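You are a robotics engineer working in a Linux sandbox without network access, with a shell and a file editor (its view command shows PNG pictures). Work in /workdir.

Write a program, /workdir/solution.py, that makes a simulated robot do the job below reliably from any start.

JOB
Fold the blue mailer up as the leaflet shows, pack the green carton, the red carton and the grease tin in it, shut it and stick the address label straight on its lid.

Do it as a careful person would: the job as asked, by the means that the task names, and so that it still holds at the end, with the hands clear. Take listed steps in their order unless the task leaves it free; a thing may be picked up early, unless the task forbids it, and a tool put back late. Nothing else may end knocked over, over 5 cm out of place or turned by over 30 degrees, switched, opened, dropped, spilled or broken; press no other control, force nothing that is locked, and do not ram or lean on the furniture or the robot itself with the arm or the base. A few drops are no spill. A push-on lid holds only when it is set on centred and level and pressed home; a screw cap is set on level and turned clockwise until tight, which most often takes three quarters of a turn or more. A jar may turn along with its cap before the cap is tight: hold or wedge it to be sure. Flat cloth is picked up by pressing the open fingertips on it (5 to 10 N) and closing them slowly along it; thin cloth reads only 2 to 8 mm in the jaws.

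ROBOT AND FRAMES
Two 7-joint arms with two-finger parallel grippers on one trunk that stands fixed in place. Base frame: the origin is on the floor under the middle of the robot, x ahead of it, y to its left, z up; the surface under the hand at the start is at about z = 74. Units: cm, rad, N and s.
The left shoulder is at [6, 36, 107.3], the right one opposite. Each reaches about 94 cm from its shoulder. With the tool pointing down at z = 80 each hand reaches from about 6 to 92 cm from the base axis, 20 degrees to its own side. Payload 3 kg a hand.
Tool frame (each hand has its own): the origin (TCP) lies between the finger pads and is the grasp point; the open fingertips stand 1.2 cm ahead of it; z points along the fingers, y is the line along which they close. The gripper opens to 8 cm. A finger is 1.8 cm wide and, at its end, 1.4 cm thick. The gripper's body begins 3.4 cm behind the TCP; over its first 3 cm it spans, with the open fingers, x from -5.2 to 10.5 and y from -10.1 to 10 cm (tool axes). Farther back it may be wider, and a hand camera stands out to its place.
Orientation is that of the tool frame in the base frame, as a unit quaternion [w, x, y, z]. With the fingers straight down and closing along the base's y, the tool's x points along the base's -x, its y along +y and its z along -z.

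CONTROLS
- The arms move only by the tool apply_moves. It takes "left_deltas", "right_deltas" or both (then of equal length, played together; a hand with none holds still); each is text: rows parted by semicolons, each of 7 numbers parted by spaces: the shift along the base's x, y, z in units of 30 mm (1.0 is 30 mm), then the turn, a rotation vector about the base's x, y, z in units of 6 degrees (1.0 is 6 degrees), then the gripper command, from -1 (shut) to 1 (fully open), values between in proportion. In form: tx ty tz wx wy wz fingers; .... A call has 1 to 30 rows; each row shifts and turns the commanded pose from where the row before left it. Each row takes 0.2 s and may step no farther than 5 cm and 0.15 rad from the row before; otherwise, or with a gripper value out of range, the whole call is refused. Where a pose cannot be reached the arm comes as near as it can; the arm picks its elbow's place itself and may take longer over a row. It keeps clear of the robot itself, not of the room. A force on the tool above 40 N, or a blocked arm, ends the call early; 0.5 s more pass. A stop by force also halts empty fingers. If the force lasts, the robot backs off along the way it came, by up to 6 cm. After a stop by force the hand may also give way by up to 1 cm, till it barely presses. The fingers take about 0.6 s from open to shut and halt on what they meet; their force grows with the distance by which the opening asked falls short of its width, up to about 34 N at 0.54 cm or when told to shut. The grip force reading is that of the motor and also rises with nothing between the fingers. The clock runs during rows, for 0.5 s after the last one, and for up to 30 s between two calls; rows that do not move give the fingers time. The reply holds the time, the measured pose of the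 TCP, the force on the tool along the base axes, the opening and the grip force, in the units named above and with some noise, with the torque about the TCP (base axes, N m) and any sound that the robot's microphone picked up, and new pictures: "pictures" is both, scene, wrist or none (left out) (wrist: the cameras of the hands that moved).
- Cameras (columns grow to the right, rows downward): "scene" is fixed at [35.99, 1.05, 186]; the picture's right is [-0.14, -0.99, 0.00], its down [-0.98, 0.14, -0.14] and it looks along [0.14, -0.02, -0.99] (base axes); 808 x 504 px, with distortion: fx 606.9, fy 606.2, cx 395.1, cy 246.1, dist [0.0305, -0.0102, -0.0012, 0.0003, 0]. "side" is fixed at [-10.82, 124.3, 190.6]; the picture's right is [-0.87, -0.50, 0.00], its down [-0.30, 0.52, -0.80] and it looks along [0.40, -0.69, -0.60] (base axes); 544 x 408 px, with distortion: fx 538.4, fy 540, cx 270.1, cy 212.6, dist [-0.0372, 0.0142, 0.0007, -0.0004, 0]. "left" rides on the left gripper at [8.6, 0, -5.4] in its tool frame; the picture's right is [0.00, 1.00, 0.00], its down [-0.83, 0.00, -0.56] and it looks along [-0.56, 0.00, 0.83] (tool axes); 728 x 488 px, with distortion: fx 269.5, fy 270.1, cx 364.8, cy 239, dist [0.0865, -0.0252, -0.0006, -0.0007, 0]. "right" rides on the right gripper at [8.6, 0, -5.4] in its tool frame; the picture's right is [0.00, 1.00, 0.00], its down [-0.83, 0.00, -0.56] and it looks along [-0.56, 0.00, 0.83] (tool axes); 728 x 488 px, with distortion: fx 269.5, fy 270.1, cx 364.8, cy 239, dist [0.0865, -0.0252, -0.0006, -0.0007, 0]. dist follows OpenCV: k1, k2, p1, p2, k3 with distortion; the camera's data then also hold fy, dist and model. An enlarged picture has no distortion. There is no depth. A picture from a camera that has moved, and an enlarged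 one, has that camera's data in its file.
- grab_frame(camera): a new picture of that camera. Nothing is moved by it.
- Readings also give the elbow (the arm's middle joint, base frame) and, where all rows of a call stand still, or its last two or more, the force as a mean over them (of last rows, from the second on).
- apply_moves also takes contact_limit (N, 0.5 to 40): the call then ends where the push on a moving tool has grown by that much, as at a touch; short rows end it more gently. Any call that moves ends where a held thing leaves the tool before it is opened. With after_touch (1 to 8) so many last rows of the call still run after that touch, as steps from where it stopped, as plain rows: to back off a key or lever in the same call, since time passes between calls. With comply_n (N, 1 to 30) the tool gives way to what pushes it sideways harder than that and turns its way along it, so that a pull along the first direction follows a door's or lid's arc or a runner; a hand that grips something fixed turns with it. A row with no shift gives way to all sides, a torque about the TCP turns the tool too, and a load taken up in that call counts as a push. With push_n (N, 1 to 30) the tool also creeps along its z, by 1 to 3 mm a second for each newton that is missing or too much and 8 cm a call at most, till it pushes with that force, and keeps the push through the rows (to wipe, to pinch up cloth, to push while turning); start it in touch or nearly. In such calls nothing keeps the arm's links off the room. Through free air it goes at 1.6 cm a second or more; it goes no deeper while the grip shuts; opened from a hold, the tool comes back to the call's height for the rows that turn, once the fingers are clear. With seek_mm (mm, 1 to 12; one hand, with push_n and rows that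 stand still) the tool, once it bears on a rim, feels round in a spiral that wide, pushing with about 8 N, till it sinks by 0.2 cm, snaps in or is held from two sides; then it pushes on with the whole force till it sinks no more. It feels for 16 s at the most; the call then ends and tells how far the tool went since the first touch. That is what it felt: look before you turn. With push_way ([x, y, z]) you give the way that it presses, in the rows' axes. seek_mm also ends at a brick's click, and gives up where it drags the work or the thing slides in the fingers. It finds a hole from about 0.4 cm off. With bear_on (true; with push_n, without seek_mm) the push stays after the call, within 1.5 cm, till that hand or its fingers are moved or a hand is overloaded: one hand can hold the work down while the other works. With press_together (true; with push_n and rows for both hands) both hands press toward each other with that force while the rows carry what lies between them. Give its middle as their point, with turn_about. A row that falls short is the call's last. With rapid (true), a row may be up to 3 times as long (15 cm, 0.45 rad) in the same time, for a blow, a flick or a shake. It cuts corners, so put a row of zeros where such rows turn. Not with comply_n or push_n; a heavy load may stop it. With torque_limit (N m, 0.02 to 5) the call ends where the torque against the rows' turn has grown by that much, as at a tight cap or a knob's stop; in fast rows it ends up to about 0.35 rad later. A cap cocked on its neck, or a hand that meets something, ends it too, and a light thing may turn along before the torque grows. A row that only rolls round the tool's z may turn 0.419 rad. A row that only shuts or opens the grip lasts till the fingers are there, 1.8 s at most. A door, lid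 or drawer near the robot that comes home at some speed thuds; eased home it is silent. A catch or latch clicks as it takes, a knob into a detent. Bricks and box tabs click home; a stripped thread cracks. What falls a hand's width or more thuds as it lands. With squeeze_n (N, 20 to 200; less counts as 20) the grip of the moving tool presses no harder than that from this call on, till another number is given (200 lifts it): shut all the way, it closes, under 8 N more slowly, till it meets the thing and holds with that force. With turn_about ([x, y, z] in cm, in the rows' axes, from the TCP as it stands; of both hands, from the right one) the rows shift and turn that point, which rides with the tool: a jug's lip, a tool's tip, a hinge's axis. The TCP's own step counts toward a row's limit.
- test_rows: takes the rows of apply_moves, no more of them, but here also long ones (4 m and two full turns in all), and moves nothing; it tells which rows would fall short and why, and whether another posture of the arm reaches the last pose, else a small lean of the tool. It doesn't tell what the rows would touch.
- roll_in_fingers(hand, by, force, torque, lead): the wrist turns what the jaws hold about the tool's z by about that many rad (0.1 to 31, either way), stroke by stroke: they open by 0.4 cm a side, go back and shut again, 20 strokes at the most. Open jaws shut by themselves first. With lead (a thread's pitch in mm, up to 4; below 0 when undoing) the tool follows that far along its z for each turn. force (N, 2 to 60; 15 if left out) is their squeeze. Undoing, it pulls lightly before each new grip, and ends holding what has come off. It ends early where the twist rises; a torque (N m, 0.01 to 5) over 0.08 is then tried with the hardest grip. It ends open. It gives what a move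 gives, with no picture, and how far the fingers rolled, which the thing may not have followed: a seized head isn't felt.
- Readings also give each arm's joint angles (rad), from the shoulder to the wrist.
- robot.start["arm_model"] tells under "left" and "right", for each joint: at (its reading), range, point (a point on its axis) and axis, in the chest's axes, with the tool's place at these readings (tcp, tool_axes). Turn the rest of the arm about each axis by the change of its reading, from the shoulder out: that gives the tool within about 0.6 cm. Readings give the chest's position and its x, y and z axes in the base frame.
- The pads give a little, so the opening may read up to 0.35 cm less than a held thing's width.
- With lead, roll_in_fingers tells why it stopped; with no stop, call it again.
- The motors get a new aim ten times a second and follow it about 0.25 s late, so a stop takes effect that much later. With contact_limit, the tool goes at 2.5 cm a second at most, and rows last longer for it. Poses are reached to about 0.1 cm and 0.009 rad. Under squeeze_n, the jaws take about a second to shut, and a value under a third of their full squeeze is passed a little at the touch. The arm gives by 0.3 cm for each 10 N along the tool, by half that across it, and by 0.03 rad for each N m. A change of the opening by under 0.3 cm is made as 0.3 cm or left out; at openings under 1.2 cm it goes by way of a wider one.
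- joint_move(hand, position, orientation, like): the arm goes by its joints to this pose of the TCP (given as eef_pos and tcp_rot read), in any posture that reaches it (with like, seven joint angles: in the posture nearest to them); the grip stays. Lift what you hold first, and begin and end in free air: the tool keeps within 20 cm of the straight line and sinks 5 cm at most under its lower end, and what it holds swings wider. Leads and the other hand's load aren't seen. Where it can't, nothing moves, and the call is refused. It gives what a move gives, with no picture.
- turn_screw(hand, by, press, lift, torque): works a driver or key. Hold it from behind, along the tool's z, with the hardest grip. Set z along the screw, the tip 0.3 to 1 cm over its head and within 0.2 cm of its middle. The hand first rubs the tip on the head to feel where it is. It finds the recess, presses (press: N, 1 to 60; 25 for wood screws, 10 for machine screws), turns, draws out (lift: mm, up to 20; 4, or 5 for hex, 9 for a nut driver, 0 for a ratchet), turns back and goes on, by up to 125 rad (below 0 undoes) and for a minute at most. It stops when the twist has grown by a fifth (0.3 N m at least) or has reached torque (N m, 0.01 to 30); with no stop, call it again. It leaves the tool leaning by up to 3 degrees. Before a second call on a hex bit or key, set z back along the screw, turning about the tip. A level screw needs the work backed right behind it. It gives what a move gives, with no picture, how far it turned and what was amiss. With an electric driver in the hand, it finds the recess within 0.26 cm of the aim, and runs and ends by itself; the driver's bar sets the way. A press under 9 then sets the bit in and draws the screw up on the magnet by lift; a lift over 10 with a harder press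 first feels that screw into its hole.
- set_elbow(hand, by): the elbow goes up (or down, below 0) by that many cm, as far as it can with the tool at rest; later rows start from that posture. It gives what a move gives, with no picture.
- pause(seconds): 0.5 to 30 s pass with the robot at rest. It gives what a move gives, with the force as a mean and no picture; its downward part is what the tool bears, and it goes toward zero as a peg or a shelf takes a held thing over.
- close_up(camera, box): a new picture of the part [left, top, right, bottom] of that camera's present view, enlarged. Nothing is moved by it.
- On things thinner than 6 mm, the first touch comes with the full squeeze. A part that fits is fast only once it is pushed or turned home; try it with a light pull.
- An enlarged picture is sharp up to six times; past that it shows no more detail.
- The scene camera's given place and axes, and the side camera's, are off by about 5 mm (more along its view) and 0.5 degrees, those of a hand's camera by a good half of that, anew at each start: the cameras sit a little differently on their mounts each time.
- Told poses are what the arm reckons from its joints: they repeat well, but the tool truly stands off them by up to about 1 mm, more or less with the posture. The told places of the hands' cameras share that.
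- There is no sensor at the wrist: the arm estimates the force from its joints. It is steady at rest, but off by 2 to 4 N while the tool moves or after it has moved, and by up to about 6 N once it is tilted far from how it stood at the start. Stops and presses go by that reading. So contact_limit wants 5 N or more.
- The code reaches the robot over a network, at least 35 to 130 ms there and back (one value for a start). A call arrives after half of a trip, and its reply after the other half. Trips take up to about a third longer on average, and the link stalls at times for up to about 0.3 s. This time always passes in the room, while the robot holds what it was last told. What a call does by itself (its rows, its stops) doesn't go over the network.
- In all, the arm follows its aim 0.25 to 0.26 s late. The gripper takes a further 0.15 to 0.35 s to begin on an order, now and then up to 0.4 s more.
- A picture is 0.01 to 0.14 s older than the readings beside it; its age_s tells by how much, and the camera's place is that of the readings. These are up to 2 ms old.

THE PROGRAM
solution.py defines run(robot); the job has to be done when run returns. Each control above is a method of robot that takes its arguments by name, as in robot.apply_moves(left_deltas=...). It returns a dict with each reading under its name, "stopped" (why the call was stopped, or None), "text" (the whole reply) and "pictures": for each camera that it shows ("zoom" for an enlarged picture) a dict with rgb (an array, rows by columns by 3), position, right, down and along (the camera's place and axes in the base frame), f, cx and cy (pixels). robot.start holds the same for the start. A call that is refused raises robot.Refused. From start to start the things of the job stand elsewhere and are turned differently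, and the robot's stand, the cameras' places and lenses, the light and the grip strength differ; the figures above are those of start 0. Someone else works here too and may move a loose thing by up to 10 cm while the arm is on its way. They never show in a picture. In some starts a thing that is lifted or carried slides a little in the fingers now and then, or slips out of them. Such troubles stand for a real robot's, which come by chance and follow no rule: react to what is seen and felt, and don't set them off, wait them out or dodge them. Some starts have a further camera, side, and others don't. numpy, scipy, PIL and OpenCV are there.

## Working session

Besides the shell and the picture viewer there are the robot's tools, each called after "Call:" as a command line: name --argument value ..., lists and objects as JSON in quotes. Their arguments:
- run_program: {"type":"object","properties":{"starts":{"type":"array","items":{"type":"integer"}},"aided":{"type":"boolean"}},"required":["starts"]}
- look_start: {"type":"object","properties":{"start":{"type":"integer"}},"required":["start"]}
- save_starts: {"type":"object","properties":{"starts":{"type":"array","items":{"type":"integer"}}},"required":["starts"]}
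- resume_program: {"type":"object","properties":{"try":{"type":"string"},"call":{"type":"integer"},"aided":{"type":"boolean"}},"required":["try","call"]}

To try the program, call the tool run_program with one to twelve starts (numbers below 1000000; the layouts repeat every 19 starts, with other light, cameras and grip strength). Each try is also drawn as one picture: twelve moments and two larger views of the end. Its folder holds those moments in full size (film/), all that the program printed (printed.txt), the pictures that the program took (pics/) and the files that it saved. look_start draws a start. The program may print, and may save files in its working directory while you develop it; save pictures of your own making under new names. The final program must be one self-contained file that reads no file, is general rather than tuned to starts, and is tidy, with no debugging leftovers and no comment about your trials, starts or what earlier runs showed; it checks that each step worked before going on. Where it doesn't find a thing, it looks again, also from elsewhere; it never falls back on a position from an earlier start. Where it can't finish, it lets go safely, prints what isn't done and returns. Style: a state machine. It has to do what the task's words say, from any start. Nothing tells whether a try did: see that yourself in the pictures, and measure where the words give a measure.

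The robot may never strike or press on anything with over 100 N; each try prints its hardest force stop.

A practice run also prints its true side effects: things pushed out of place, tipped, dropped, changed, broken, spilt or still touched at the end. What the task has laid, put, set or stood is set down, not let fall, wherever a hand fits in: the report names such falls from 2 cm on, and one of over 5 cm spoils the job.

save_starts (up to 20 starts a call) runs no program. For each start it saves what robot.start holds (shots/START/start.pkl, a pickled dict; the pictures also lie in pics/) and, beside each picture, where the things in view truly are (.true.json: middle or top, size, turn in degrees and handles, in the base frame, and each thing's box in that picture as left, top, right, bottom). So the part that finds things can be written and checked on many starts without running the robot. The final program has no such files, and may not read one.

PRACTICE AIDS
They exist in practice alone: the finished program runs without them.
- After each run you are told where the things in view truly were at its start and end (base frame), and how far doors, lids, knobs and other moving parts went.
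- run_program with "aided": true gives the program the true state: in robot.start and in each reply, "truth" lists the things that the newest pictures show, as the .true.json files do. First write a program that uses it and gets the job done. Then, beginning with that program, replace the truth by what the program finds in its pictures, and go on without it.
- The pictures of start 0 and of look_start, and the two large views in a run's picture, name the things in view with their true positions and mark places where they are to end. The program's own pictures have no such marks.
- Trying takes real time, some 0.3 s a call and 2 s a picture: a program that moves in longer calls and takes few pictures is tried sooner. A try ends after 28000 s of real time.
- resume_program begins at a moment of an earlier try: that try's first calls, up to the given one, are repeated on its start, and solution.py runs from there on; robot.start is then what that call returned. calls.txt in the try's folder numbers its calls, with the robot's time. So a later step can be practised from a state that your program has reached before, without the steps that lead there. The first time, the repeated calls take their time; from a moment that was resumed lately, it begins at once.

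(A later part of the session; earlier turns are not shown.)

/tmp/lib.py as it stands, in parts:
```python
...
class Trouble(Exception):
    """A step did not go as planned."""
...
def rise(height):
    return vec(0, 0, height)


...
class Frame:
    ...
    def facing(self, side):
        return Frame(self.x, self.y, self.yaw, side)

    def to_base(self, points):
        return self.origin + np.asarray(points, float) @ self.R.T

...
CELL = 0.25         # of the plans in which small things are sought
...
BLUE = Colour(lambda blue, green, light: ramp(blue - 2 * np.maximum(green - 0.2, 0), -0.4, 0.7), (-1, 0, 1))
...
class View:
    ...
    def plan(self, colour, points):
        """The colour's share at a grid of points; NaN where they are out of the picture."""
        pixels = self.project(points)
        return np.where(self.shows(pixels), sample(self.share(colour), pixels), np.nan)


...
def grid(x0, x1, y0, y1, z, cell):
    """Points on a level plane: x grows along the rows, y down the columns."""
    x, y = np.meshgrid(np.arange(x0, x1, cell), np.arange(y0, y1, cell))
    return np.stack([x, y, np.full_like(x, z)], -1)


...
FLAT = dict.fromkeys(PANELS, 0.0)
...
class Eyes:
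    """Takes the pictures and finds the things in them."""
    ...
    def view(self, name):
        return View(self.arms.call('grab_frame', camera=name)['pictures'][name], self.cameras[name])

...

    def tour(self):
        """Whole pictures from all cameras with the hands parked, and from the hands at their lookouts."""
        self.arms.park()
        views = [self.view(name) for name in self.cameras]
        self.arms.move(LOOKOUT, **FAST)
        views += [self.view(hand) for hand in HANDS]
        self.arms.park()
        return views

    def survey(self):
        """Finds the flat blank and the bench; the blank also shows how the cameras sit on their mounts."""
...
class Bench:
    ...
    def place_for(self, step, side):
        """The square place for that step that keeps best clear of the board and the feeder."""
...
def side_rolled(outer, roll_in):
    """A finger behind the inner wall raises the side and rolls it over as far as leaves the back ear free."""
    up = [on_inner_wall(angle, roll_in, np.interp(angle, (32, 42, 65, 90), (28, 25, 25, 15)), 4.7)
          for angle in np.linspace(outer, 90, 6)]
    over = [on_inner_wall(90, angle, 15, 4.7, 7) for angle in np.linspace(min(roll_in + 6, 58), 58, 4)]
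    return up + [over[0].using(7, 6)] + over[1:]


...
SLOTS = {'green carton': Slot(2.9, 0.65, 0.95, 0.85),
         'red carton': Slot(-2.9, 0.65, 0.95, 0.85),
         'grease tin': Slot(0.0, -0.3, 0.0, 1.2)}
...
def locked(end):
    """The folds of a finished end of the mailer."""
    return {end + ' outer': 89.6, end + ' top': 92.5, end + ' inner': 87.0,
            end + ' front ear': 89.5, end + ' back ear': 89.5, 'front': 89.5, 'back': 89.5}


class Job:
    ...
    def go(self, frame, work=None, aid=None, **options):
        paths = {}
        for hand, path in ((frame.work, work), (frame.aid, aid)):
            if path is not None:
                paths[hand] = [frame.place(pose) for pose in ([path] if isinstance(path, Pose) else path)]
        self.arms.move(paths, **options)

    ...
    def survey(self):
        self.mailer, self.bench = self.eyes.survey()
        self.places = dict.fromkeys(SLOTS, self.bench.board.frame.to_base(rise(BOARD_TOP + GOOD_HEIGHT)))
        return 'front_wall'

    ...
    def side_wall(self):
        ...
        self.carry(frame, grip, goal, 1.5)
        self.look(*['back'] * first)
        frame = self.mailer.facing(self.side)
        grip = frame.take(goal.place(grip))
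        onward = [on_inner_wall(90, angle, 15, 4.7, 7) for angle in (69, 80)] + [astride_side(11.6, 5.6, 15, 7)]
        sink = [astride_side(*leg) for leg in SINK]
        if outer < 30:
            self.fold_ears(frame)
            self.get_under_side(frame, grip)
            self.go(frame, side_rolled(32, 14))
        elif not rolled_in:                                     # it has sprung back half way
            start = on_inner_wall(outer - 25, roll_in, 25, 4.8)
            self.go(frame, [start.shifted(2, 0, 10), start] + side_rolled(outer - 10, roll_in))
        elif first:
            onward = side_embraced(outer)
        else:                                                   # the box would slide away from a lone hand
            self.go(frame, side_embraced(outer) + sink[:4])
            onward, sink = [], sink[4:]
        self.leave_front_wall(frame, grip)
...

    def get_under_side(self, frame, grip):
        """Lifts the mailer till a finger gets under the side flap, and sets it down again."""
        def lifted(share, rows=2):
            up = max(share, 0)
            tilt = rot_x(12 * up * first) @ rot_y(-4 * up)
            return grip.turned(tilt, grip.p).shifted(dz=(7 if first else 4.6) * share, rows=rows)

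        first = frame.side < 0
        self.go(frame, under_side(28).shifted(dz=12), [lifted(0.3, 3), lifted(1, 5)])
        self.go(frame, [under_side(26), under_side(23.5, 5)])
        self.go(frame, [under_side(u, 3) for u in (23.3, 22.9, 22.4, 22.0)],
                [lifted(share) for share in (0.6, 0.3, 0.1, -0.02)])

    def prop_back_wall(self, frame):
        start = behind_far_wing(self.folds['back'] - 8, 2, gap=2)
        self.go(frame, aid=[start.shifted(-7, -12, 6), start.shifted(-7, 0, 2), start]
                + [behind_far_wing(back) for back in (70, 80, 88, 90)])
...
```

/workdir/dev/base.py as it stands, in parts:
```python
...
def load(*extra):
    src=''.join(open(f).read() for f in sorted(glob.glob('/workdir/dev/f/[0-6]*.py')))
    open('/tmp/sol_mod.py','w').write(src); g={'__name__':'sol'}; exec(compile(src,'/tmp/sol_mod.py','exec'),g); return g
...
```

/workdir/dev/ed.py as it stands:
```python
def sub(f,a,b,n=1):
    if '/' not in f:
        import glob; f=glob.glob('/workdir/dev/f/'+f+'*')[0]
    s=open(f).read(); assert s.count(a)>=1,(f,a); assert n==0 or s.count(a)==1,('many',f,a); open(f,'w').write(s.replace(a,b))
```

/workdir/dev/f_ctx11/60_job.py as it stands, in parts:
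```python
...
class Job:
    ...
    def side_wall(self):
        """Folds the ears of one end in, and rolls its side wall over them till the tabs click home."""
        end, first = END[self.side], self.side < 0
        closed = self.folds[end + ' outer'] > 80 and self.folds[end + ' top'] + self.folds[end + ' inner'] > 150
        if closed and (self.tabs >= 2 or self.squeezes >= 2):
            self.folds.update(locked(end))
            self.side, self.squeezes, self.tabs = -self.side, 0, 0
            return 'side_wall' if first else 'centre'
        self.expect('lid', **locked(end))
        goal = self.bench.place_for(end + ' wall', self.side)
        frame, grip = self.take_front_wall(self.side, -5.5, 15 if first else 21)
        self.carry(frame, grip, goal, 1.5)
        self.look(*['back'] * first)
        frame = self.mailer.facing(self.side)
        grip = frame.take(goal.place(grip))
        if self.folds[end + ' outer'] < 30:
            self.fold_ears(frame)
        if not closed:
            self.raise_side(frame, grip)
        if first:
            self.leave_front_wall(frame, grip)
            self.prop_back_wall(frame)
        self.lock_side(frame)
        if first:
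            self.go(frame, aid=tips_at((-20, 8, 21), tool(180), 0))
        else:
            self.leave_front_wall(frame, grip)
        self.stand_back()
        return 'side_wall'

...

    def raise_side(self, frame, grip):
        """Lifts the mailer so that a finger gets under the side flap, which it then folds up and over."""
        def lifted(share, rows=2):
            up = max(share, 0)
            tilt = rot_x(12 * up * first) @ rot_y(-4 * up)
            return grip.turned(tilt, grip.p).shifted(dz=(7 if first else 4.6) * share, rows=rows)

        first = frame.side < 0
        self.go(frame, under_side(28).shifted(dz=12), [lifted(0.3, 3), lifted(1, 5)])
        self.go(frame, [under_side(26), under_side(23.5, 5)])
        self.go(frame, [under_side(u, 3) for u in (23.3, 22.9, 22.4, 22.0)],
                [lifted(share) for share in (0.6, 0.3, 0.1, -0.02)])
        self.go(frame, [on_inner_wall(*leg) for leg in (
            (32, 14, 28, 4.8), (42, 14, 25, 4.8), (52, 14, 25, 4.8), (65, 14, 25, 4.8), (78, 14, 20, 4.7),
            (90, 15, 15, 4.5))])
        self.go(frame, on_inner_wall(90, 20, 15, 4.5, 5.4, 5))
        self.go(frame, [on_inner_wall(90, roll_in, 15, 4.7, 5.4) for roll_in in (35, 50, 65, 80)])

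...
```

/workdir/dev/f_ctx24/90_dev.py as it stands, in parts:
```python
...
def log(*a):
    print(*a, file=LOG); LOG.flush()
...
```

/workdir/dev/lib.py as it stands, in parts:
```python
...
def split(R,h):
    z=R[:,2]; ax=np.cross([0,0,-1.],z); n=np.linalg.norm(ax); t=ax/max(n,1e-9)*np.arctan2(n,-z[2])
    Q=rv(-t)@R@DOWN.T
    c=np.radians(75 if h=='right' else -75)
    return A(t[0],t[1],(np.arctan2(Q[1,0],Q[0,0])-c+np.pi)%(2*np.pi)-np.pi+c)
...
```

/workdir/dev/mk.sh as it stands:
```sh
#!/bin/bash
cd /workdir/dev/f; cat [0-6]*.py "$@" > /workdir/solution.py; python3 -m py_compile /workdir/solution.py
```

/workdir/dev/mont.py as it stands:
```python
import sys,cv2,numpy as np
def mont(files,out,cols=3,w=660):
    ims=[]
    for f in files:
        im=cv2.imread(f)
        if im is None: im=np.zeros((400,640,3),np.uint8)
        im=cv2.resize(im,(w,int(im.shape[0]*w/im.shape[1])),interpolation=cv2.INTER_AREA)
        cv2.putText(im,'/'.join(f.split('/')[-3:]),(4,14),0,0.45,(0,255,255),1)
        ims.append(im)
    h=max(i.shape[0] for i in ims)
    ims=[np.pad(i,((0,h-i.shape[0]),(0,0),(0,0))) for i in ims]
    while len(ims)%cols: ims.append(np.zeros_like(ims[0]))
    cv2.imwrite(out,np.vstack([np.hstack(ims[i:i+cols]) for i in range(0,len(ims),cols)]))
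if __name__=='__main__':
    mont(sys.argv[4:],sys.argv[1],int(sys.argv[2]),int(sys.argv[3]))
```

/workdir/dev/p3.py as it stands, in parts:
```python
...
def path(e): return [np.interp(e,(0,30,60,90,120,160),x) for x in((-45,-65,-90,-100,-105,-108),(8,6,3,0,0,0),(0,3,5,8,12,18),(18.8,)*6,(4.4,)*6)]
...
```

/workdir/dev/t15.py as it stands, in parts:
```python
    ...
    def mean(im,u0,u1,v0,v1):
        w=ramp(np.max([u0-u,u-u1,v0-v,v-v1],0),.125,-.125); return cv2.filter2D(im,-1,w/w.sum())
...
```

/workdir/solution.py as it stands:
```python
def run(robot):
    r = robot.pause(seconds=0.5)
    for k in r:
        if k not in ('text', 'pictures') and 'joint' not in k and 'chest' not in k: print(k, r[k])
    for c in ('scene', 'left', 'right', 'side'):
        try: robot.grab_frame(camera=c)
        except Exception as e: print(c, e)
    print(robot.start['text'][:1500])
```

Call:
resume_program --try "runs/176_start172" --call 152

```text
start 172: the program ran to its end; ended at 354 s after 5 calls; force stops 0; side effects: order box front is still touched; picture: runs/177_start172/film.png
truly, at the start (base frame, cm): blue mailer middle [43.3, -1.0, 74.1], turned -92.0 degrees; green carton middle [49.1, 29.9, 75.6], turned -87.0 degrees; blue mailer inside top [43.7, -1.1, 74.3], turned -92.0 degrees; red carton middle [41.3, 29.5, 75.6], turned -87.0 degrees; grease tin middle [33.7, 29.2, 75.6], turned -87.0 degrees; address label middle [39.4, -39.9, 81.5], turned -73.0 degrees; blue mailer right lid wing middle [60.9, -13.1, 74.1], turned to 0.0 degrees (shut 90.0, open 0.0); mailer leaflet middle [88.8, -7.0, 87.3], turned -79.0 degrees; blue mailer tuck flap middle [69.9, -2.2, 74.1], turned to -0.0 degrees (shut 90.0, open 0.0); blue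 mailer lid middle [61.3, -1.8, 74.1], turned to -0.0 degrees (shut 90.0, open 0.0); blue mailer right back ear middle [51.8, -13.4, 74.1], turned to 0.0 degrees (shut 90.0, open 0.0); order board middle [41.1, 29.5, 74.4], turned -87.0 degrees; blue mailer back wall middle [52.4, -1.4, 74.1], turned to -0.0 degrees (shut 90.0, open 0.0); orange towel middle [59.8, 51.0, 75.9], its own corners [[56.8, 46.2, 74.3], [51.2, 54.6, 74.3], [54.7, 55.9, 78.0], [72.1, 42.5, 74.3]], 36% lying open; blue mailer left inner wall middle [44.2, 19.7, 74.1], turned to 0.0 degrees (shut 90.0, open 0.0); blue mailer left lid wing middle [61.8, 9.4, 74.1], turned to 0.0 degrees (shut 90.0, open 0.0)
truly, at the end (base frame, cm): blue mailer middle [54.0, 9.5, 77.7], turned -90.0 degrees; blue mailer inside top [54.4, 9.5, 77.8], turned -90.0 degrees; red carton middle [41.3, 29.5, 75.6], turned -87.0 degrees; grease tin middle [33.7, 29.2, 75.6], turned -87.0 degrees; address label middle [39.4, -39.9, 81.5], turned -73.0 degrees; blue mailer left front ear middle [50.9, 18.4, 82.6], turned to 89.5 degrees (shut 90.0, open 0.0); blue mailer right inner wall middle [54.0, -11.0, 74.7], turned to 1.1 degrees (shut 90.0, open 0.0); blue mailer left wall top middle [54.1, 17.9, 86.0], turned to 81.2 degrees (shut 90.0, open 0.0); blue mailer left outer wall middle [54.1, 18.7, 82.6], turned to 89.6 degrees (shut 90.0, open 0.0); blue mailer front wall middle [48.3, 9.0, 81.2], turned to 88.5 degrees (shut 90.0, open 0.0); blue mailer right wall top middle [54.0, -7.3, 75.1], turned to 1.0 degrees (shut 90.0, open 0.0); blue mailer right outer wall middle [54.0, -3.6, 75.7], turned to 0.1 degrees (shut 90.0, open 0.0); blue mailer back wall middle [59.8, 9.0, 81.0], turned to 89.1 degrees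 (shut 90.0, open 0.0); blue mailer left lid wing middle [60.0, 18.8, 91.6], turned to 0.0 degrees (shut 90.0, open 0.0); blue mailer right front ear middle [50.8, -0.9, 79.6], turned to 77.0 degrees (shut 90.0, open 0.0); blue mailer lid middle [60.0, 7.6, 89.8], turned to 0.8 degrees (shut 90.0, open 0.0)
truly, parts that move: blue mailer right lid wing turns from 90 (shut) to 0 (open) degrees: 0 at the start, 0 to 4.3 on the way, 1.4 at the end; blue mailer tuck flap turns from 90 (shut) to 0 (open) degrees: -0 at the start, -0 to 3.6 on the way, 1.2 at the end; blue mailer lid turns from 90 (shut) to 0 (open) degrees: -0 at the start, -0 to 12.9 on the way, 0.8 at the end; blue mailer right back ear turns from 90 (shut) to 0 (open) degrees: 0 at the start, -1.2 to 144.9 on the way, 84.1 at the end; blue mailer back wall turns from 90 (shut) to 0 (open) degrees: -0 at the start, -0 to 90.5 on the way, 89.1 at the end; blue mailer left inner wall turns from 90 (shut) to 0 (open) degrees: 0 at the start, 0 to 107.8 on the way, 98.2 at the end; blue mailer left lid wing turns from 90 (shut) to 0 (open) degrees: 0 at the start, 0 to 0 on the way, 0 at the end; blue mailer right inner wall turns from 90 (shut) to 0 (open) degrees: 0 at the start, 0 to 1.1 on the way, 1.1 at the end
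stopped None
clock 353.6
left_eef_pos [48.3, 15.45, 84.27]
left_tcp_rot [0.156, 0.691, 0.69, -0.149]
left_force [-2.0, 0.8, -0.9]
left_mean force [-1.99, 0.8, -0.91]
left_torque [-0.29, -0.39, -0.02]
left_opening 0.28
left_grip_force 21.0
left_elbow [21.0, 33.89, 136.2]
right_eef_pos [53.01, -15.49, 78.79]
right_tcp_rot [0.001, 0.003, 0.971, 0.241]
right_force [-2.0, -3.6, -1.3]
right_mean force [-2.13, -3.51, -1.18]
right_torque [0.46, -0.2, -0.18]
right_opening 0.0
right_grip_force 17.1
right_elbow [23.81, -23.39, 131.59]
clock: 352.5
left_eef_pos: [48.3, 15.45, 84.27]
left_tcp_rot: [0.156, 0.691, 0.69, -0.149]
left_force: [-2.0, 0.8, -0.8]
left_torque: [-0.29, -0.39, -0.02]
left_opening: 0.28
left_grip_force: 21.7
left_joint angles: [-0.166, 0.25, 0.586, 2.527, 0.869, 0.342, -1.997]
left_elbow: [21.0, 33.89, 136.2]
right_eef_pos: [53.01, -15.48, 78.78]
right_tcp_rot: [0.0, 0.004, 0.971, 0.241]
right_force: [-2.1, -3.6, -1.2]
right_torque: [0.44, -0.18, -0.18]
right_opening: 0.0
right_grip_force: 16.6
right_joint angles: [0.761, 0.489, -0.391, 2.285, 1.344, 0.637, -0.778]
right_elbow: [23.81, -23.39, 131.59]
right joints allow a turn about the tool's z of: [2.793, -2.967]
chest position: [-0.0, 0.0, 107.29]
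chest axes: [[1.0, 0.0, 0.0], [0.0, 1.0, 0.0], [0.0, 0.0, 1.0]]
```

```bash
cd /workdir/dev; python3 - <<'E'
from ed import sub
sub('34','''    def tour(self):''','''    def share_at(self, hand, colour, points):
        """How much of the colour that hand's camera has at a grid of points."""
        return np.nan_to_num(self.view(hand).plan(colour, points)).mean()

    def tour(self):''')
sub('60','''            self.get_under_side(frame, grip)
            self.go(frame, side_rolled(32, 14))
''','''            self.raise_side(frame, grip)
''')
sub('60','''    def get_under_side(self, frame, grip):
        """Lifts the mailer till a finger gets under the side flap, and sets it down again."""''','''    def raise_side(self, frame, grip):
        """Lifts the mailer till a finger gets under the side flap, sets it down again and rolls the flap up."""''')
sub('60','''                [lifted(share) for share in (0.6, 0.3, 0.1, -0.02)])
''','''                [lifted(share) for share in (0.6, 0.3, 0.1, -0.02)])
        self.go(frame, side_rolled(32, 14))
        if self.eyes.share_at(frame.work, BLUE, frame.to_base(grid(18, 23, -3, 1, 0, CELL))) > 0.6:
            raise Trouble('the side flap still lies on the table')
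''')
E
cd /workdir; cat dev/f/[0-6]*.py > /tmp/lib.py; cat > /tmp/cal.py <<'E'
import sys, json, glob; sys.path.insert(0,'/tmp')
from lib import *
from PIL import Image
R=sys.argv[1]
fs=[f for f in sorted(glob.glob(R+'/pics/*.png')) if not f.split('/')[-1].startswith('000')]
class A:
    def park(s): pass
    def move(s,*a,**k): pass
    def call(s,c,camera,**k):
        f=fs.pop(0); d=json.load(open(f[:-3]+'json')); d['rgb']=np.array(Image.open(f).convert('RGB'))
        return {'pictures':{camera:d,'zoom':d}}
e=Eyes(A()); m,b=e.survey()
C={n:[c.cast,*np.round(c.mount,3).tolist()] for n,c in e.cameras.items()}
B=[b.edge,b.rear,[b.board.frame.x,b.board.frame.y,b.board.frame.yaw],b.label.top.tolist(),b.label.yaw]
B=json.loads(json.dumps(B,default=float))
g=b.place_for('right wall',1)
folds=dict(FLAT,**locked('left'),**{'right front ear':78.,'right back ear':81.})
top=b.board.frame.to_base(rise(2.4)).tolist()
S=dict(state='side_wall',call=0,mailer=[float(g.x),float(g.y),-90.],folds=folds,hoped=dict(locked('right'),lid=0.),to_do=['fold the mailer', *(f'pack the {name}' for name in SLOTS), 'shut the lid', 'stick the label'],side=1,clicks=0,squeezes=0,lean=0.,interrupted='side_wall',held={'left':['mailer',0.12]},places=dict.fromkeys(SLOTS,top))
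open(R+'/log.txt','w').write('CAL '+json.dumps(C)+' '+json.dumps(B)+'\nSTATE '+json.dumps(S)+'\n'); print(S['mailer'],B)
E
python3 /tmp/cal.py runs/176_start172; cat > /tmp/c.py <<'E'
def custom(self):
    frame = self.mailer.facing(1)
    s = self.eyes.share_at('right', BLUE, frame.to_base(grid(18, 23, -3, 1, 0, CELL)))
    print('share', s)
    return 'recover'
E
cat >> dev/f/90_dev.py <<'E'
_share_at = Eyes.share_at
def _sa(self, *a):
    s = _share_at(self, *a); log('SHARE', a[0], round(float(s), 2)); return s
Eyes.share_at = _sa
E
python3 dev/res.py runs/176_start172 154 /tmp/c.py STOP=centre
```

```text
[54.0, 10.0, -90.0] [24.999999999999954, 76.0, [41.0, 29.5, 92], [39.415295684504, -39.87708683678501, 81.56818792004408], -73.2220333641046]
side_wall 0 [54.0, 10.0, -90.0]
```

Call:
resume_program --try "runs/176_start172" --call 154

```text
start 172: the program ran to its end; ended at 440 s after 56 calls; force stops 0; side effects: none; picture: runs/178_start172/film.png
truly, at the start (base frame, cm): blue mailer middle [43.3, -1.0, 74.1], turned -92.0 degrees; green carton middle [49.1, 29.9, 75.6], turned -87.0 degrees; blue mailer inside top [43.7, -1.1, 74.3], turned -92.0 degrees; red carton middle [41.3, 29.5, 75.6], turned -87.0 degrees; grease tin middle [33.7, 29.2, 75.6], turned -87.0 degrees; address label middle [39.4, -39.9, 81.5], turned -73.0 degrees; blue mailer right lid wing middle [60.9, -13.1, 74.1], turned to 0.0 degrees (shut 90.0, open 0.0); mailer leaflet middle [88.8, -7.0, 87.3], turned -79.0 degrees; blue mailer tuck flap middle [69.9, -2.2, 74.1], turned to -0.0 degrees (shut 90.0, open 0.0); blue mailer lid middle [61.3, -1.8, 74.1], turned to -0.0 degrees (shut 90.0, open 0.0); blue mailer right back ear middle [51.8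, -13.4, 74.1], turned to 0.0 degrees (shut 90.0, open 0.0); order board middle [41.1, 29.5, 74.4], turned -87.0 degrees; blue mailer back wall middle [52.4, -1.4, 74.1], turned to -0.0 degrees (shut 90.0, open 0.0); orange towel middle [59.8, 51.0, 75.9], its own corners [[56.8, 46.2, 74.3], [51.2, 54.6, 74.3], [54.7, 55.9, 78.0], [72.1, 42.5, 74.3]], 36% lying open; blue mailer left inner wall middle [44.2, 19.7, 74.1], turned to 0.0 degrees (shut 90.0, open 0.0); blue mailer left lid wing middle [61.8, 9.4, 74.1], turned to 0.0 degrees (shut 90.0, open 0.0)
truly, at the end (base frame, cm): blue mailer middle [54.2, 10.0, 74.1], turned -90.0 degrees; green carton middle [49.1, 29.9, 75.6], turned -87.0 degrees; blue mailer inside top [54.6, 10.0, 74.3], turned -90.0 degrees; red carton middle [41.3, 29.5, 75.6], turned -87.0 degrees; grease tin middle [33.7, 29.2, 75.6], turned -87.0 degrees; address label middle [39.4, -39.9, 81.5], turned -73.0 degrees; blue mailer left lid wing middle [60.1, 21.3, 86.5], turned to 0.0 degrees (shut 90.0, open 0.0); blue mailer tuck flap middle [60.0, 10.0, 95.1], turned to 1.0 degrees (shut 90.0, open 0.0); blue mailer left wall top middle [54.2, 19.5, 81.1], turned to 81.4 degrees (shut 90.0, open 0.0); label feeder middle [43.5, -38.6, 77.7], turned -73.0 degrees; orange towel middle [59.8, 51.0, 75.9], its own corners [[56.8, 46.2, 74.3], [51.2, 54.6, 74.3], [54.7, 55.9, 78.0], [72.1, 42.5, 74.3]], 36% lying open; blue mailer lid middle [60.0, 10.0, 86.5], turned to 0.8 degrees (shut 90.0, open 0.0); blue mailer left outer wall middle [54.2, 19.9, 77.6], turned to 89.6 degrees (shut 90.0, open 0.0); blue mailer left back ear middle [57.4, 19.5, 77.5], turned to 89.5 degrees (shut 90.0, open 0.0); blue mailer left inner wall middle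 [54.2, 19.1, 77.8], turned to 97.9 degrees (shut 90.0, open 0.0); blue mailer left front ear middle [51.0, 19.5, 77.5], turned to 89.5 degrees (shut 90.0, open 0.0)
truly, parts that move: blue mailer right lid wing turns from 90 (shut) to 0 (open) degrees: 0 at the start, 0 to 1.1 on the way, 1.1 at the end; blue mailer tuck flap turns from 90 (shut) to 0 (open) degrees: -0 at the start, -0 to 1 on the way, 1 at the end; blue mailer lid turns from 90 (shut) to 0 (open) degrees: -0 at the start, -0 to 0.8 on the way, 0.8 at the end; blue mailer right back ear turns from 90 (shut) to 0 (open) degrees: 0 at the start, 0 to 90 on the way, 89.5 at the end; blue mailer back wall turns from 90 (shut) to 0 (open) degrees: -0 at the start, -0 to 89.2 on the way, 88.8 at the end; blue mailer left inner wall turns from 90 (shut) to 0 (open) degrees: 0 at the start, 0 to 98.2 on the way, 97.9 at the end; blue mailer left lid wing turns from 90 (shut) to 0 (open) degrees: 0 at the start, 0 to 0 on the way, 0 at the end; blue mailer left front ear turns from 90 (shut) to 0 (open) degrees: 89.5 at the start, 89.5 to 89.5 on the way, 89.5 at the end
share 0.9969033
Not done: fold the mailer, pack the green carton, pack the red carton, pack the grease tin, shut the lid, stick the label
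```

```bash
cd /workdir; grep -v "^STATE\|^CAL" runs/178_start172/log.txt | grep -i "SHARE\|click\|stop" | cut -c1-150; grep "^STATE" runs/178_start172/log.txt | python3 -c "
import sys,json
for l in sys.stdin:
    s=json.loads(l[6:]); print(s['state'],s['call'],s['mailer'],{k:round(v) for k,v in s['folds'].items() if k.startswith('right')},s['clicks'],s['squeezes'])"; python3 dev/mont.py v/m1.png 3 480 runs/178_start172/pics/$(ls runs/178_start172/pics | grep right.png | sed -n 1p) $(ls runs/178_start172/pics/*_zoom.png | sed -n '1p;$p')
```

```text
SHARE right 1.0
#3 t=363 withdraw:2077 | l e3.94 F-2,2,2 o0.28 el25,33 stopped in row 3 (left hand): the force on the tool changed by as much as was asked; the comman
SHARE right 0.0
#48 t=431 lock_side:1718 | r e0.14 F1,0,1 o1.33 el22,-15  heard: click, click
recover 2 [54.0, 10.0, -90.0] {'right outer': 0, 'right top': 0, 'right inner': 0, 'right front ear': 78, 'right back ear': 81, 'right wing': 0} 0 0
side_wall 12 [53.99, 8.63, -90.04] {'right outer': 1, 'right top': 0, 'right inner': 1, 'right front ear': 99, 'right back ear': 100, 'right wing': 0} 0 0
side_wall 54 [54.23, 9.98, -90.26] {'right outer': 90, 'right top': 52, 'right inner': 58, 'right front ear': 87, 'right back ear': 89, 'right wing': 0} 2 1
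centre 54 [54.23, 9.98, -90.26] {'right outer': 90, 'right top': 92, 'right inner': 87, 'right front ear': 90, 'right back ear': 90, 'right wing': 0} 0 0
```

View /workdir/v/m1.png

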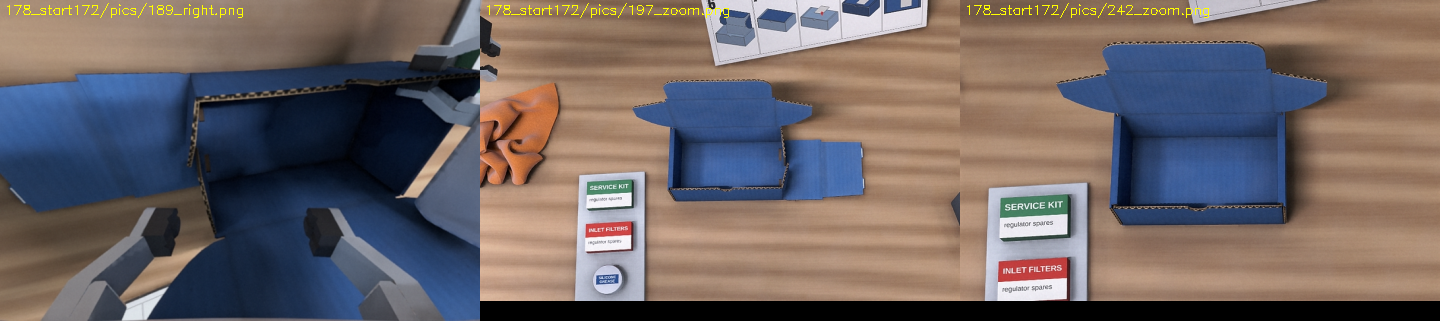

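```bash
cd /workdir; dev/mk.sh; cp solution.py dev/final10.py; rm -rf dev/f_ctx24; cp -r dev/f dev/f_ctx24; awk 'length>120' solution.py; diff dev/final9.py solution.py; grep -c "log(" solution.py
```

```text
1006a1007,1010
>     def share_at(self, hand, colour, points):
>         """How much of the colour that hand's camera has at a grid of points."""
>         return np.nan_to_num(self.view(hand).plan(colour, points)).mean()
> 
1641,1642c1645
<             self.get_under_side(frame, grip)
<             self.go(frame, side_rolled(32, 14))
---
>             self.raise_side(frame, grip)
1684,1685c1687,1688
<     def get_under_side(self, frame, grip):
<         """Lifts the mailer till a finger gets under the side flap, and sets it down again."""
---
>     def raise_side(self, frame, grip):
>         """Lifts the mailer till a finger gets under the side flap, sets it down again and rolls the flap up."""
1695a1699,1701
>         self.go(frame, side_rolled(32, 14))
>         if self.eyes.share_at(frame.work, BLUE, frame.to_base(grid(18, 23, -3, 1, 0, CELL))) > 0.6:
>             raise Trouble('the side flap still lies on the table')
2
```

Call:
run_program --starts '[176,177,178,179,180,181,182,183,184,191]'

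```text
start 176: the program ran to its end; ended at 775 s after 430 calls; force stops 0; side effects: none; picture: runs/179_start176/film.png
truly, at the start (base frame, cm): blue mailer middle [46.9, 9.5, 74.1], turned -95.0 degrees; green carton middle [51.8, 42.3, 75.6], turned 82.0 degrees; blue mailer inside top [47.3, 9.4, 74.3], turned -95.0 degrees; red carton middle [59.5, 41.2, 75.6], turned 82.0 degrees; grease tin middle [67.0, 40.2, 75.6], turned 82.0 degrees; address label middle [48.2, -30.2, 81.5], turned -97.0 degrees; blue mailer right outer wall middle [45.8, -3.8, 74.1], turned to -0.0 degrees (shut 90.0, open 0.0); blue mailer right wall top middle [45.5, -7.6, 74.1], turned to 0.0 degrees (shut 90.0, open 0.0); blue mailer right back ear middle [54.8, -3.3, 74.1], turned to 0.0 degrees (shut 90.0, open 0.0); blue mailer right inner wall middle [45.1, -11.3, 74.1], turned to 0.0 degrees (shut 90.0, open 0.0); order board middle [59.7, 41.2, 74.4], turned 82.0 degrees; blue mailer right front ear middle [37.0, -1.8, 74.1], turned to -0.0 degrees (shut 90.0, open 0.0); blue mailer left inner wall middle [48.7, 30.2, 74.1], turned to 0.0 degrees (shut 90.0, open 0.0); blue mailer back wall middle [56.0, 8.7, 74.1], turned to -0.0 degrees (shut 90.0, open 0.0); blue mailer right lid wing middle [63.9, -3.3, 74.1], turned to 0.0 degrees (shut 90.0, open 0.0); orange towel middle [64.8, 61.0, 75.9], its own corners [[61.8, 56.2, 74.3], [56.2, 64.6, 74.3], [59.7, 65.9, 78.0], [77.1, 52.5, 74.3]], 36% lying open
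truly, at the end (base frame, cm): blue mailer middle [57.2, 0.3, 74.1], turned -93.0 degrees; green carton middle [57.9, -2.7, 75.1], turned 177.0 degrees; blue mailer inside top [57.6, 0.3, 74.3], turned -93.0 degrees; red carton middle [58.1, 3.1, 75.1], turned 177.0 degrees; grease tin middle [57.2, 0.2, 76.7], turned 31.0 degrees; address label middle [57.3, -1.6, 81.0], turned -92.0 degrees; label feeder middle [52.5, -30.7, 77.7], turned -97.0 degrees; order board middle [59.7, 41.2, 74.4], turned 82.0 degrees; teal swim shirt middle [68.7, -52.9, 77.2], its own corners (two of the hem, then the upper outer ends) [[76.6, -52.5, 74.1], [69.4, -53.3, 74.1], [63.8, -43.1, 74.1], [74.2, -60.6, 74.1]], the middle of its top edge [60.3, -50.7, 74.5], 21% lying open; blue mailer left wall top middle [57.7, 9.9, 81.1], turned to 81.1 degrees (shut 90.0, open 0.0); blue mailer right wall top middle [56.8, -9.2, 81.1], turned to 81.2 degrees (shut 90.0, open 0.0); orange towel middle [64.8, 61.0, 75.9], its own corners [[61.8, 56.2, 74.3], [56.2, 64.6, 74.3], [59.7, 65.9, 78.0], [77.1, 52.5, 74.3]], 36% lying open; blue mailer left outer wall middle [57.7, 10.2, 77.6], turned to 89.7 degrees (shut 90.0, open 0.0); blue mailer left front ear middle [54.5, 10.0, 77.5], turned to 89.5 degrees (shut 90.0, open 0.0); blue mailer left inner wall middle [57.7, 9.5, 77.8], turned to 98.3 degrees (shut 90.0, open 0.0); blue mailer left lid wing middle [57.8, 8.9, 78.3], turned to 93.8 degrees (shut 90.0, open 0.0)
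truly, parts that move: blue mailer right outer wall turns from 90 (shut) to 0 (open) degrees: -0 at the start, -0 to 90.3 on the way, 89.7 at the end; blue mailer right wall top turns from 90 (shut) to 0 (open) degrees: 0 at the start, 0 to 98 on the way, 81.2 at the end; blue mailer right back ear turns from 90 (shut) to 0 (open) degrees: 0 at the start, -1.2 to 145.3 on the way, 89.5 at the end; blue mailer right inner wall turns from 90 (shut) to 0 (open) degrees: 0 at the start, 0 to 108 on the way, 98.1 at the end; blue mailer right front ear turns from 90 (shut) to 0 (open) degrees: -0 at the start, -24.7 to 133.4 on the way, 89.5 at the end; blue mailer left inner wall turns from 90 (shut) to 0 (open) degrees: 0 at the start, 0 to 110.5 on the way, 98.3 at the end; blue mailer back wall turns from 90 (shut) to 0 (open) degrees: -0 at the start, -0 to 91.1 on the way, 90.9 at the end; blue mailer right lid wing turns from 90 (shut) to 0 (open) degrees: 0 at the start, 0 to 157.8 on the way, 91.2 at the end
place: the grease tin has slipped out of the left hand

start 177: the program ran to its end; ended at 854 s after 495 calls; force stops 1, the hardest at 40 N; side effects: none; picture: runs/179_start177/film.png
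truly, at the start (base frame, cm): blue mailer middle [56.3, 16.5, 74.1], turned -111.0 degrees; green carton middle [83.4, 45.8, 75.6], turned -93.0 degrees; blue mailer inside top [56.7, 16.4, 74.3], turned -111.0 degrees; red carton middle [75.6, 46.2, 75.6], turned -93.0 degrees; grease tin middle [68.0, 46.6, 75.6], turned -93.0 degrees; address label middle [63.2, -23.8, 81.5], turned -121.0 degrees; blue mailer right inner wall middle [48.9, -2.9, 74.1], turned to 0.0 degrees (shut 90.0, open 0.0); blue mailer right wall top middle [50.2, 0.6, 74.1], turned to 0.0 degrees (shut 90.0, open 0.0); blue mailer right front ear middle [43.7, 8.5, 74.1], turned to -0.0 degrees (shut 90.0, open 0.0); blue mailer right outer wall middle [51.6, 4.1, 74.1], turned to -0.0 degrees (shut 90.0, open 0.0); blue mailer left front ear middle [52.3, 30.9, 74.1], turned to -0.0 degrees (shut 90.0, open 0.0); blue mailer left inner wall middle [63.8, 35.9, 74.1], turned to 0.0 degrees (shut 90.0, open 0.0); blue mailer left wall top middle [62.5, 32.4, 74.1], turned to 0.0 degrees (shut 90.0, open 0.0); blue mailer right back ear middle [60.4, 2.1, 74.1], turned to 0.0 degrees (shut 90.0, open 0.0); blue mailer left outer wall middle [61.1, 28.9, 74.1], turned to -0.0 degrees (shut 90.0, open 0.0); order board middle [75.4, 46.2, 74.4], turned -93.0 degrees
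truly, at the end (base frame, cm): blue mailer middle [57.5, 0.1, 74.1], turned -90.0 degrees; green carton middle [58.2, -3.0, 75.1], turned 0.0 degrees; blue mailer inside top [57.9, 0.1, 74.3], turned -90.0 degrees; red carton middle [58.4, 3.0, 75.1], turned 0.0 degrees; grease tin middle [57.5, 0.0, 76.7], turned 90.0 degrees; address label middle [57.7, -2.0, 81.0], turned -90.0 degrees; label feeder middle [66.9, -26.1, 77.7], turned -121.0 degrees; order board middle [75.4, 46.2, 74.4], turned -93.0 degrees; blue mailer left wall top middle [57.5, 9.6, 81.1], turned to 87.6 degrees (shut 90.0, open 0.0); blue mailer right wall top middle [57.5, -9.4, 81.1], turned to 89.0 degrees (shut 90.0, open 0.0); teal swim shirt middle [83.7, -47.9, 77.2], its own corners (two of the hem, then the upper outer ends) [[91.6, -47.5, 74.1], [84.4, -48.3, 74.1], [78.8, -38.1, 74.1], [89.2, -55.6, 74.1]], the middle of its top edge [75.3, -45.7, 74.5], 21% lying open; blue mailer left outer wall middle [57.5, 9.9, 77.6], turned to 89.6 degrees (shut 90.0, open 0.0); blue mailer right outer wall middle [57.5, -9.8, 77.6], turned to 89.6 degrees (shut 90.0, open 0.0); blue mailer left lid wing middle [57.6, 8.6, 78.3], turned to 93.2 degrees (shut 90.0, open 0.0); blue mailer left inner wall middle [57.5, 9.2, 77.7], turned to 91.8 degrees (shut 90.0, open 0.0); blue mailer left back ear middle [60.5, 9.6, 77.4], turned to 89.5 degrees (shut 90.0, open 0.0)
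truly, parts that move: blue mailer right inner wall turns from 90 (shut) to 0 (open) degrees: 0 at the start, -0.1 to 107 on the way, 90.4 at the end; blue mailer right wall top turns from 90 (shut) to 0 (open) degrees: 0 at the start, -0.1 to 98.2 on the way, 89 at the end; blue mailer right front ear turns from 90 (shut) to 0 (open) degrees: -0 at the start, -23.7 to 134.4 on the way, 89.5 at the end; blue mailer right outer wall turns from 90 (shut) to 0 (open) degrees: -0 at the start, -0 to 90.4 on the way, 89.6 at the end; blue mailer left front ear turns from 90 (shut) to 0 (open) degrees: -0 at the start, -23.7 to 133.2 on the way, 89.5 at the end; blue mailer left inner wall turns from 90 (shut) to 0 (open) degrees: 0 at the start, 0 to 113.3 on the way, 91.8 at the end; blue mailer left wall top turns from 90 (shut) to 0 (open) degrees: 0 at the start, -0.6 to 97.7 on the way, 87.6 at the end; blue mailer right back ear turns from 90 (shut) to 0 (open) degrees: 0 at the start, -1.2 to 144.3 on the way, 89.5 at the end
take_up: the green carton has slipped out of the left hand
smooth_label: stopped in row 13 (left hand): the force on the tool passed its limit at 40 N (the readings are from after the stop); the commanded pose is now the measured one

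start 178: the program ran to its end; ended at 776 s after 418 calls; force stops 0; side effects: none; picture: runs/179_start178/film.png
truly, at the start (base frame, cm): blue mailer middle [51.0, 11.7, 74.1], turned -63.0 degrees; green carton middle [58.7, 44.0, 75.6], turned 79.0 degrees; blue mailer inside top [51.3, 11.9, 74.3], turned -63.0 degrees; red carton middle [66.3, 42.6, 75.6], turned 79.0 degrees; grease tin middle [73.8, 41.2, 75.6], turned 79.0 degrees; address label middle [49.0, -30.3, 81.5], turned -67.0 degrees; blue mailer left inner wall middle [41.7, 30.3, 74.1], turned to 0.0 degrees (shut 90.0, open 0.0); blue mailer right outer wall middle [56.9, -0.2, 74.1], turned to -0.0 degrees (shut 90.0, open 0.0); blue mailer right wall top middle [58.6, -3.6, 74.1], turned to 0.0 degrees (shut 90.0, open 0.0); blue mailer right inner wall middle [60.3, -6.9, 74.1], turned to 0.0 degrees (shut 90.0, open 0.0); blue mailer left wall top middle [43.4, 27.0, 74.1], turned to 0.0 degrees (shut 90.0, open 0.0); blue mailer right back ear middle [64.4, 4.9, 74.1], turned to 0.0 degrees (shut 90.0, open 0.0); blue mailer right front ear middle [48.3, -3.1, 74.1], turned to -0.0 degrees (shut 90.0, open 0.0); blue mailer left back ear middle [53.6, 26.4, 74.1], turned to 0.0 degrees (shut 90.0, open 0.0); blue mailer left outer wall middle [45.0, 23.6, 74.1], turned to -0.0 degrees (shut 90.0, open 0.0); blue mailer back wall middle [59.1, 15.8, 74.1], turned to -0.0 degrees (shut 90.0, open 0.0)
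truly, at the end (base frame, cm): blue mailer middle [56.2, 0.2, 74.1], turned -89.0 degrees; green carton middle [57.2, -2.7, 75.1], turned 180.0 degrees; blue mailer inside top [56.6, 0.2, 74.3], turned -89.0 degrees; red carton middle [57.2, 3.3, 75.1], turned -179.0 degrees; grease tin middle [56.1, 0.3, 76.7], turned -100.0 degrees; address label middle [56.5, -1.6, 81.0], turned -90.0 degrees; label feeder middle [52.9, -28.7, 77.7], turned -67.0 degrees; order board middle [66.5, 42.5, 74.4], turned 79.0 degrees; teal swim shirt middle [73.7, -52.9, 77.2], its own corners (two of the hem, then the upper outer ends) [[81.6, -52.4, 74.1], [74.4, -53.3, 74.1], [68.8, -43.1, 74.1], [79.2, -60.6, 74.1]], the middle of its top edge [65.3, -50.7, 74.5], 21% lying open; blue mailer left wall top middle [56.1, 9.7, 81.1], turned to 82.4 degrees (shut 90.0, open 0.0); blue mailer right wall top middle [56.3, -9.4, 81.1], turned to 81.4 degrees (shut 90.0, open 0.0); orange towel middle [69.7, 61.0, 75.9], its own corners [[66.8, 56.2, 74.3], [61.1, 64.6, 74.3], [64.7, 65.9, 78.0], [82.1, 52.6, 74.3]], 36% lying open; blue mailer left outer wall middle [56.1, 10.0, 77.6], turned to 89.6 degrees (shut 90.0, open 0.0); blue mailer right outer wall middle [56.3, -9.7, 77.6], turned to 89.7 degrees (shut 90.0, open 0.0); blue mailer left back ear middle [59.2, 9.7, 77.4], turned to 89.5 degrees (shut 90.0, open 0.0); blue mailer left inner wall middle [56.1, 9.3, 77.7], turned to 96.9 degrees (shut 90.0, open 0.0)
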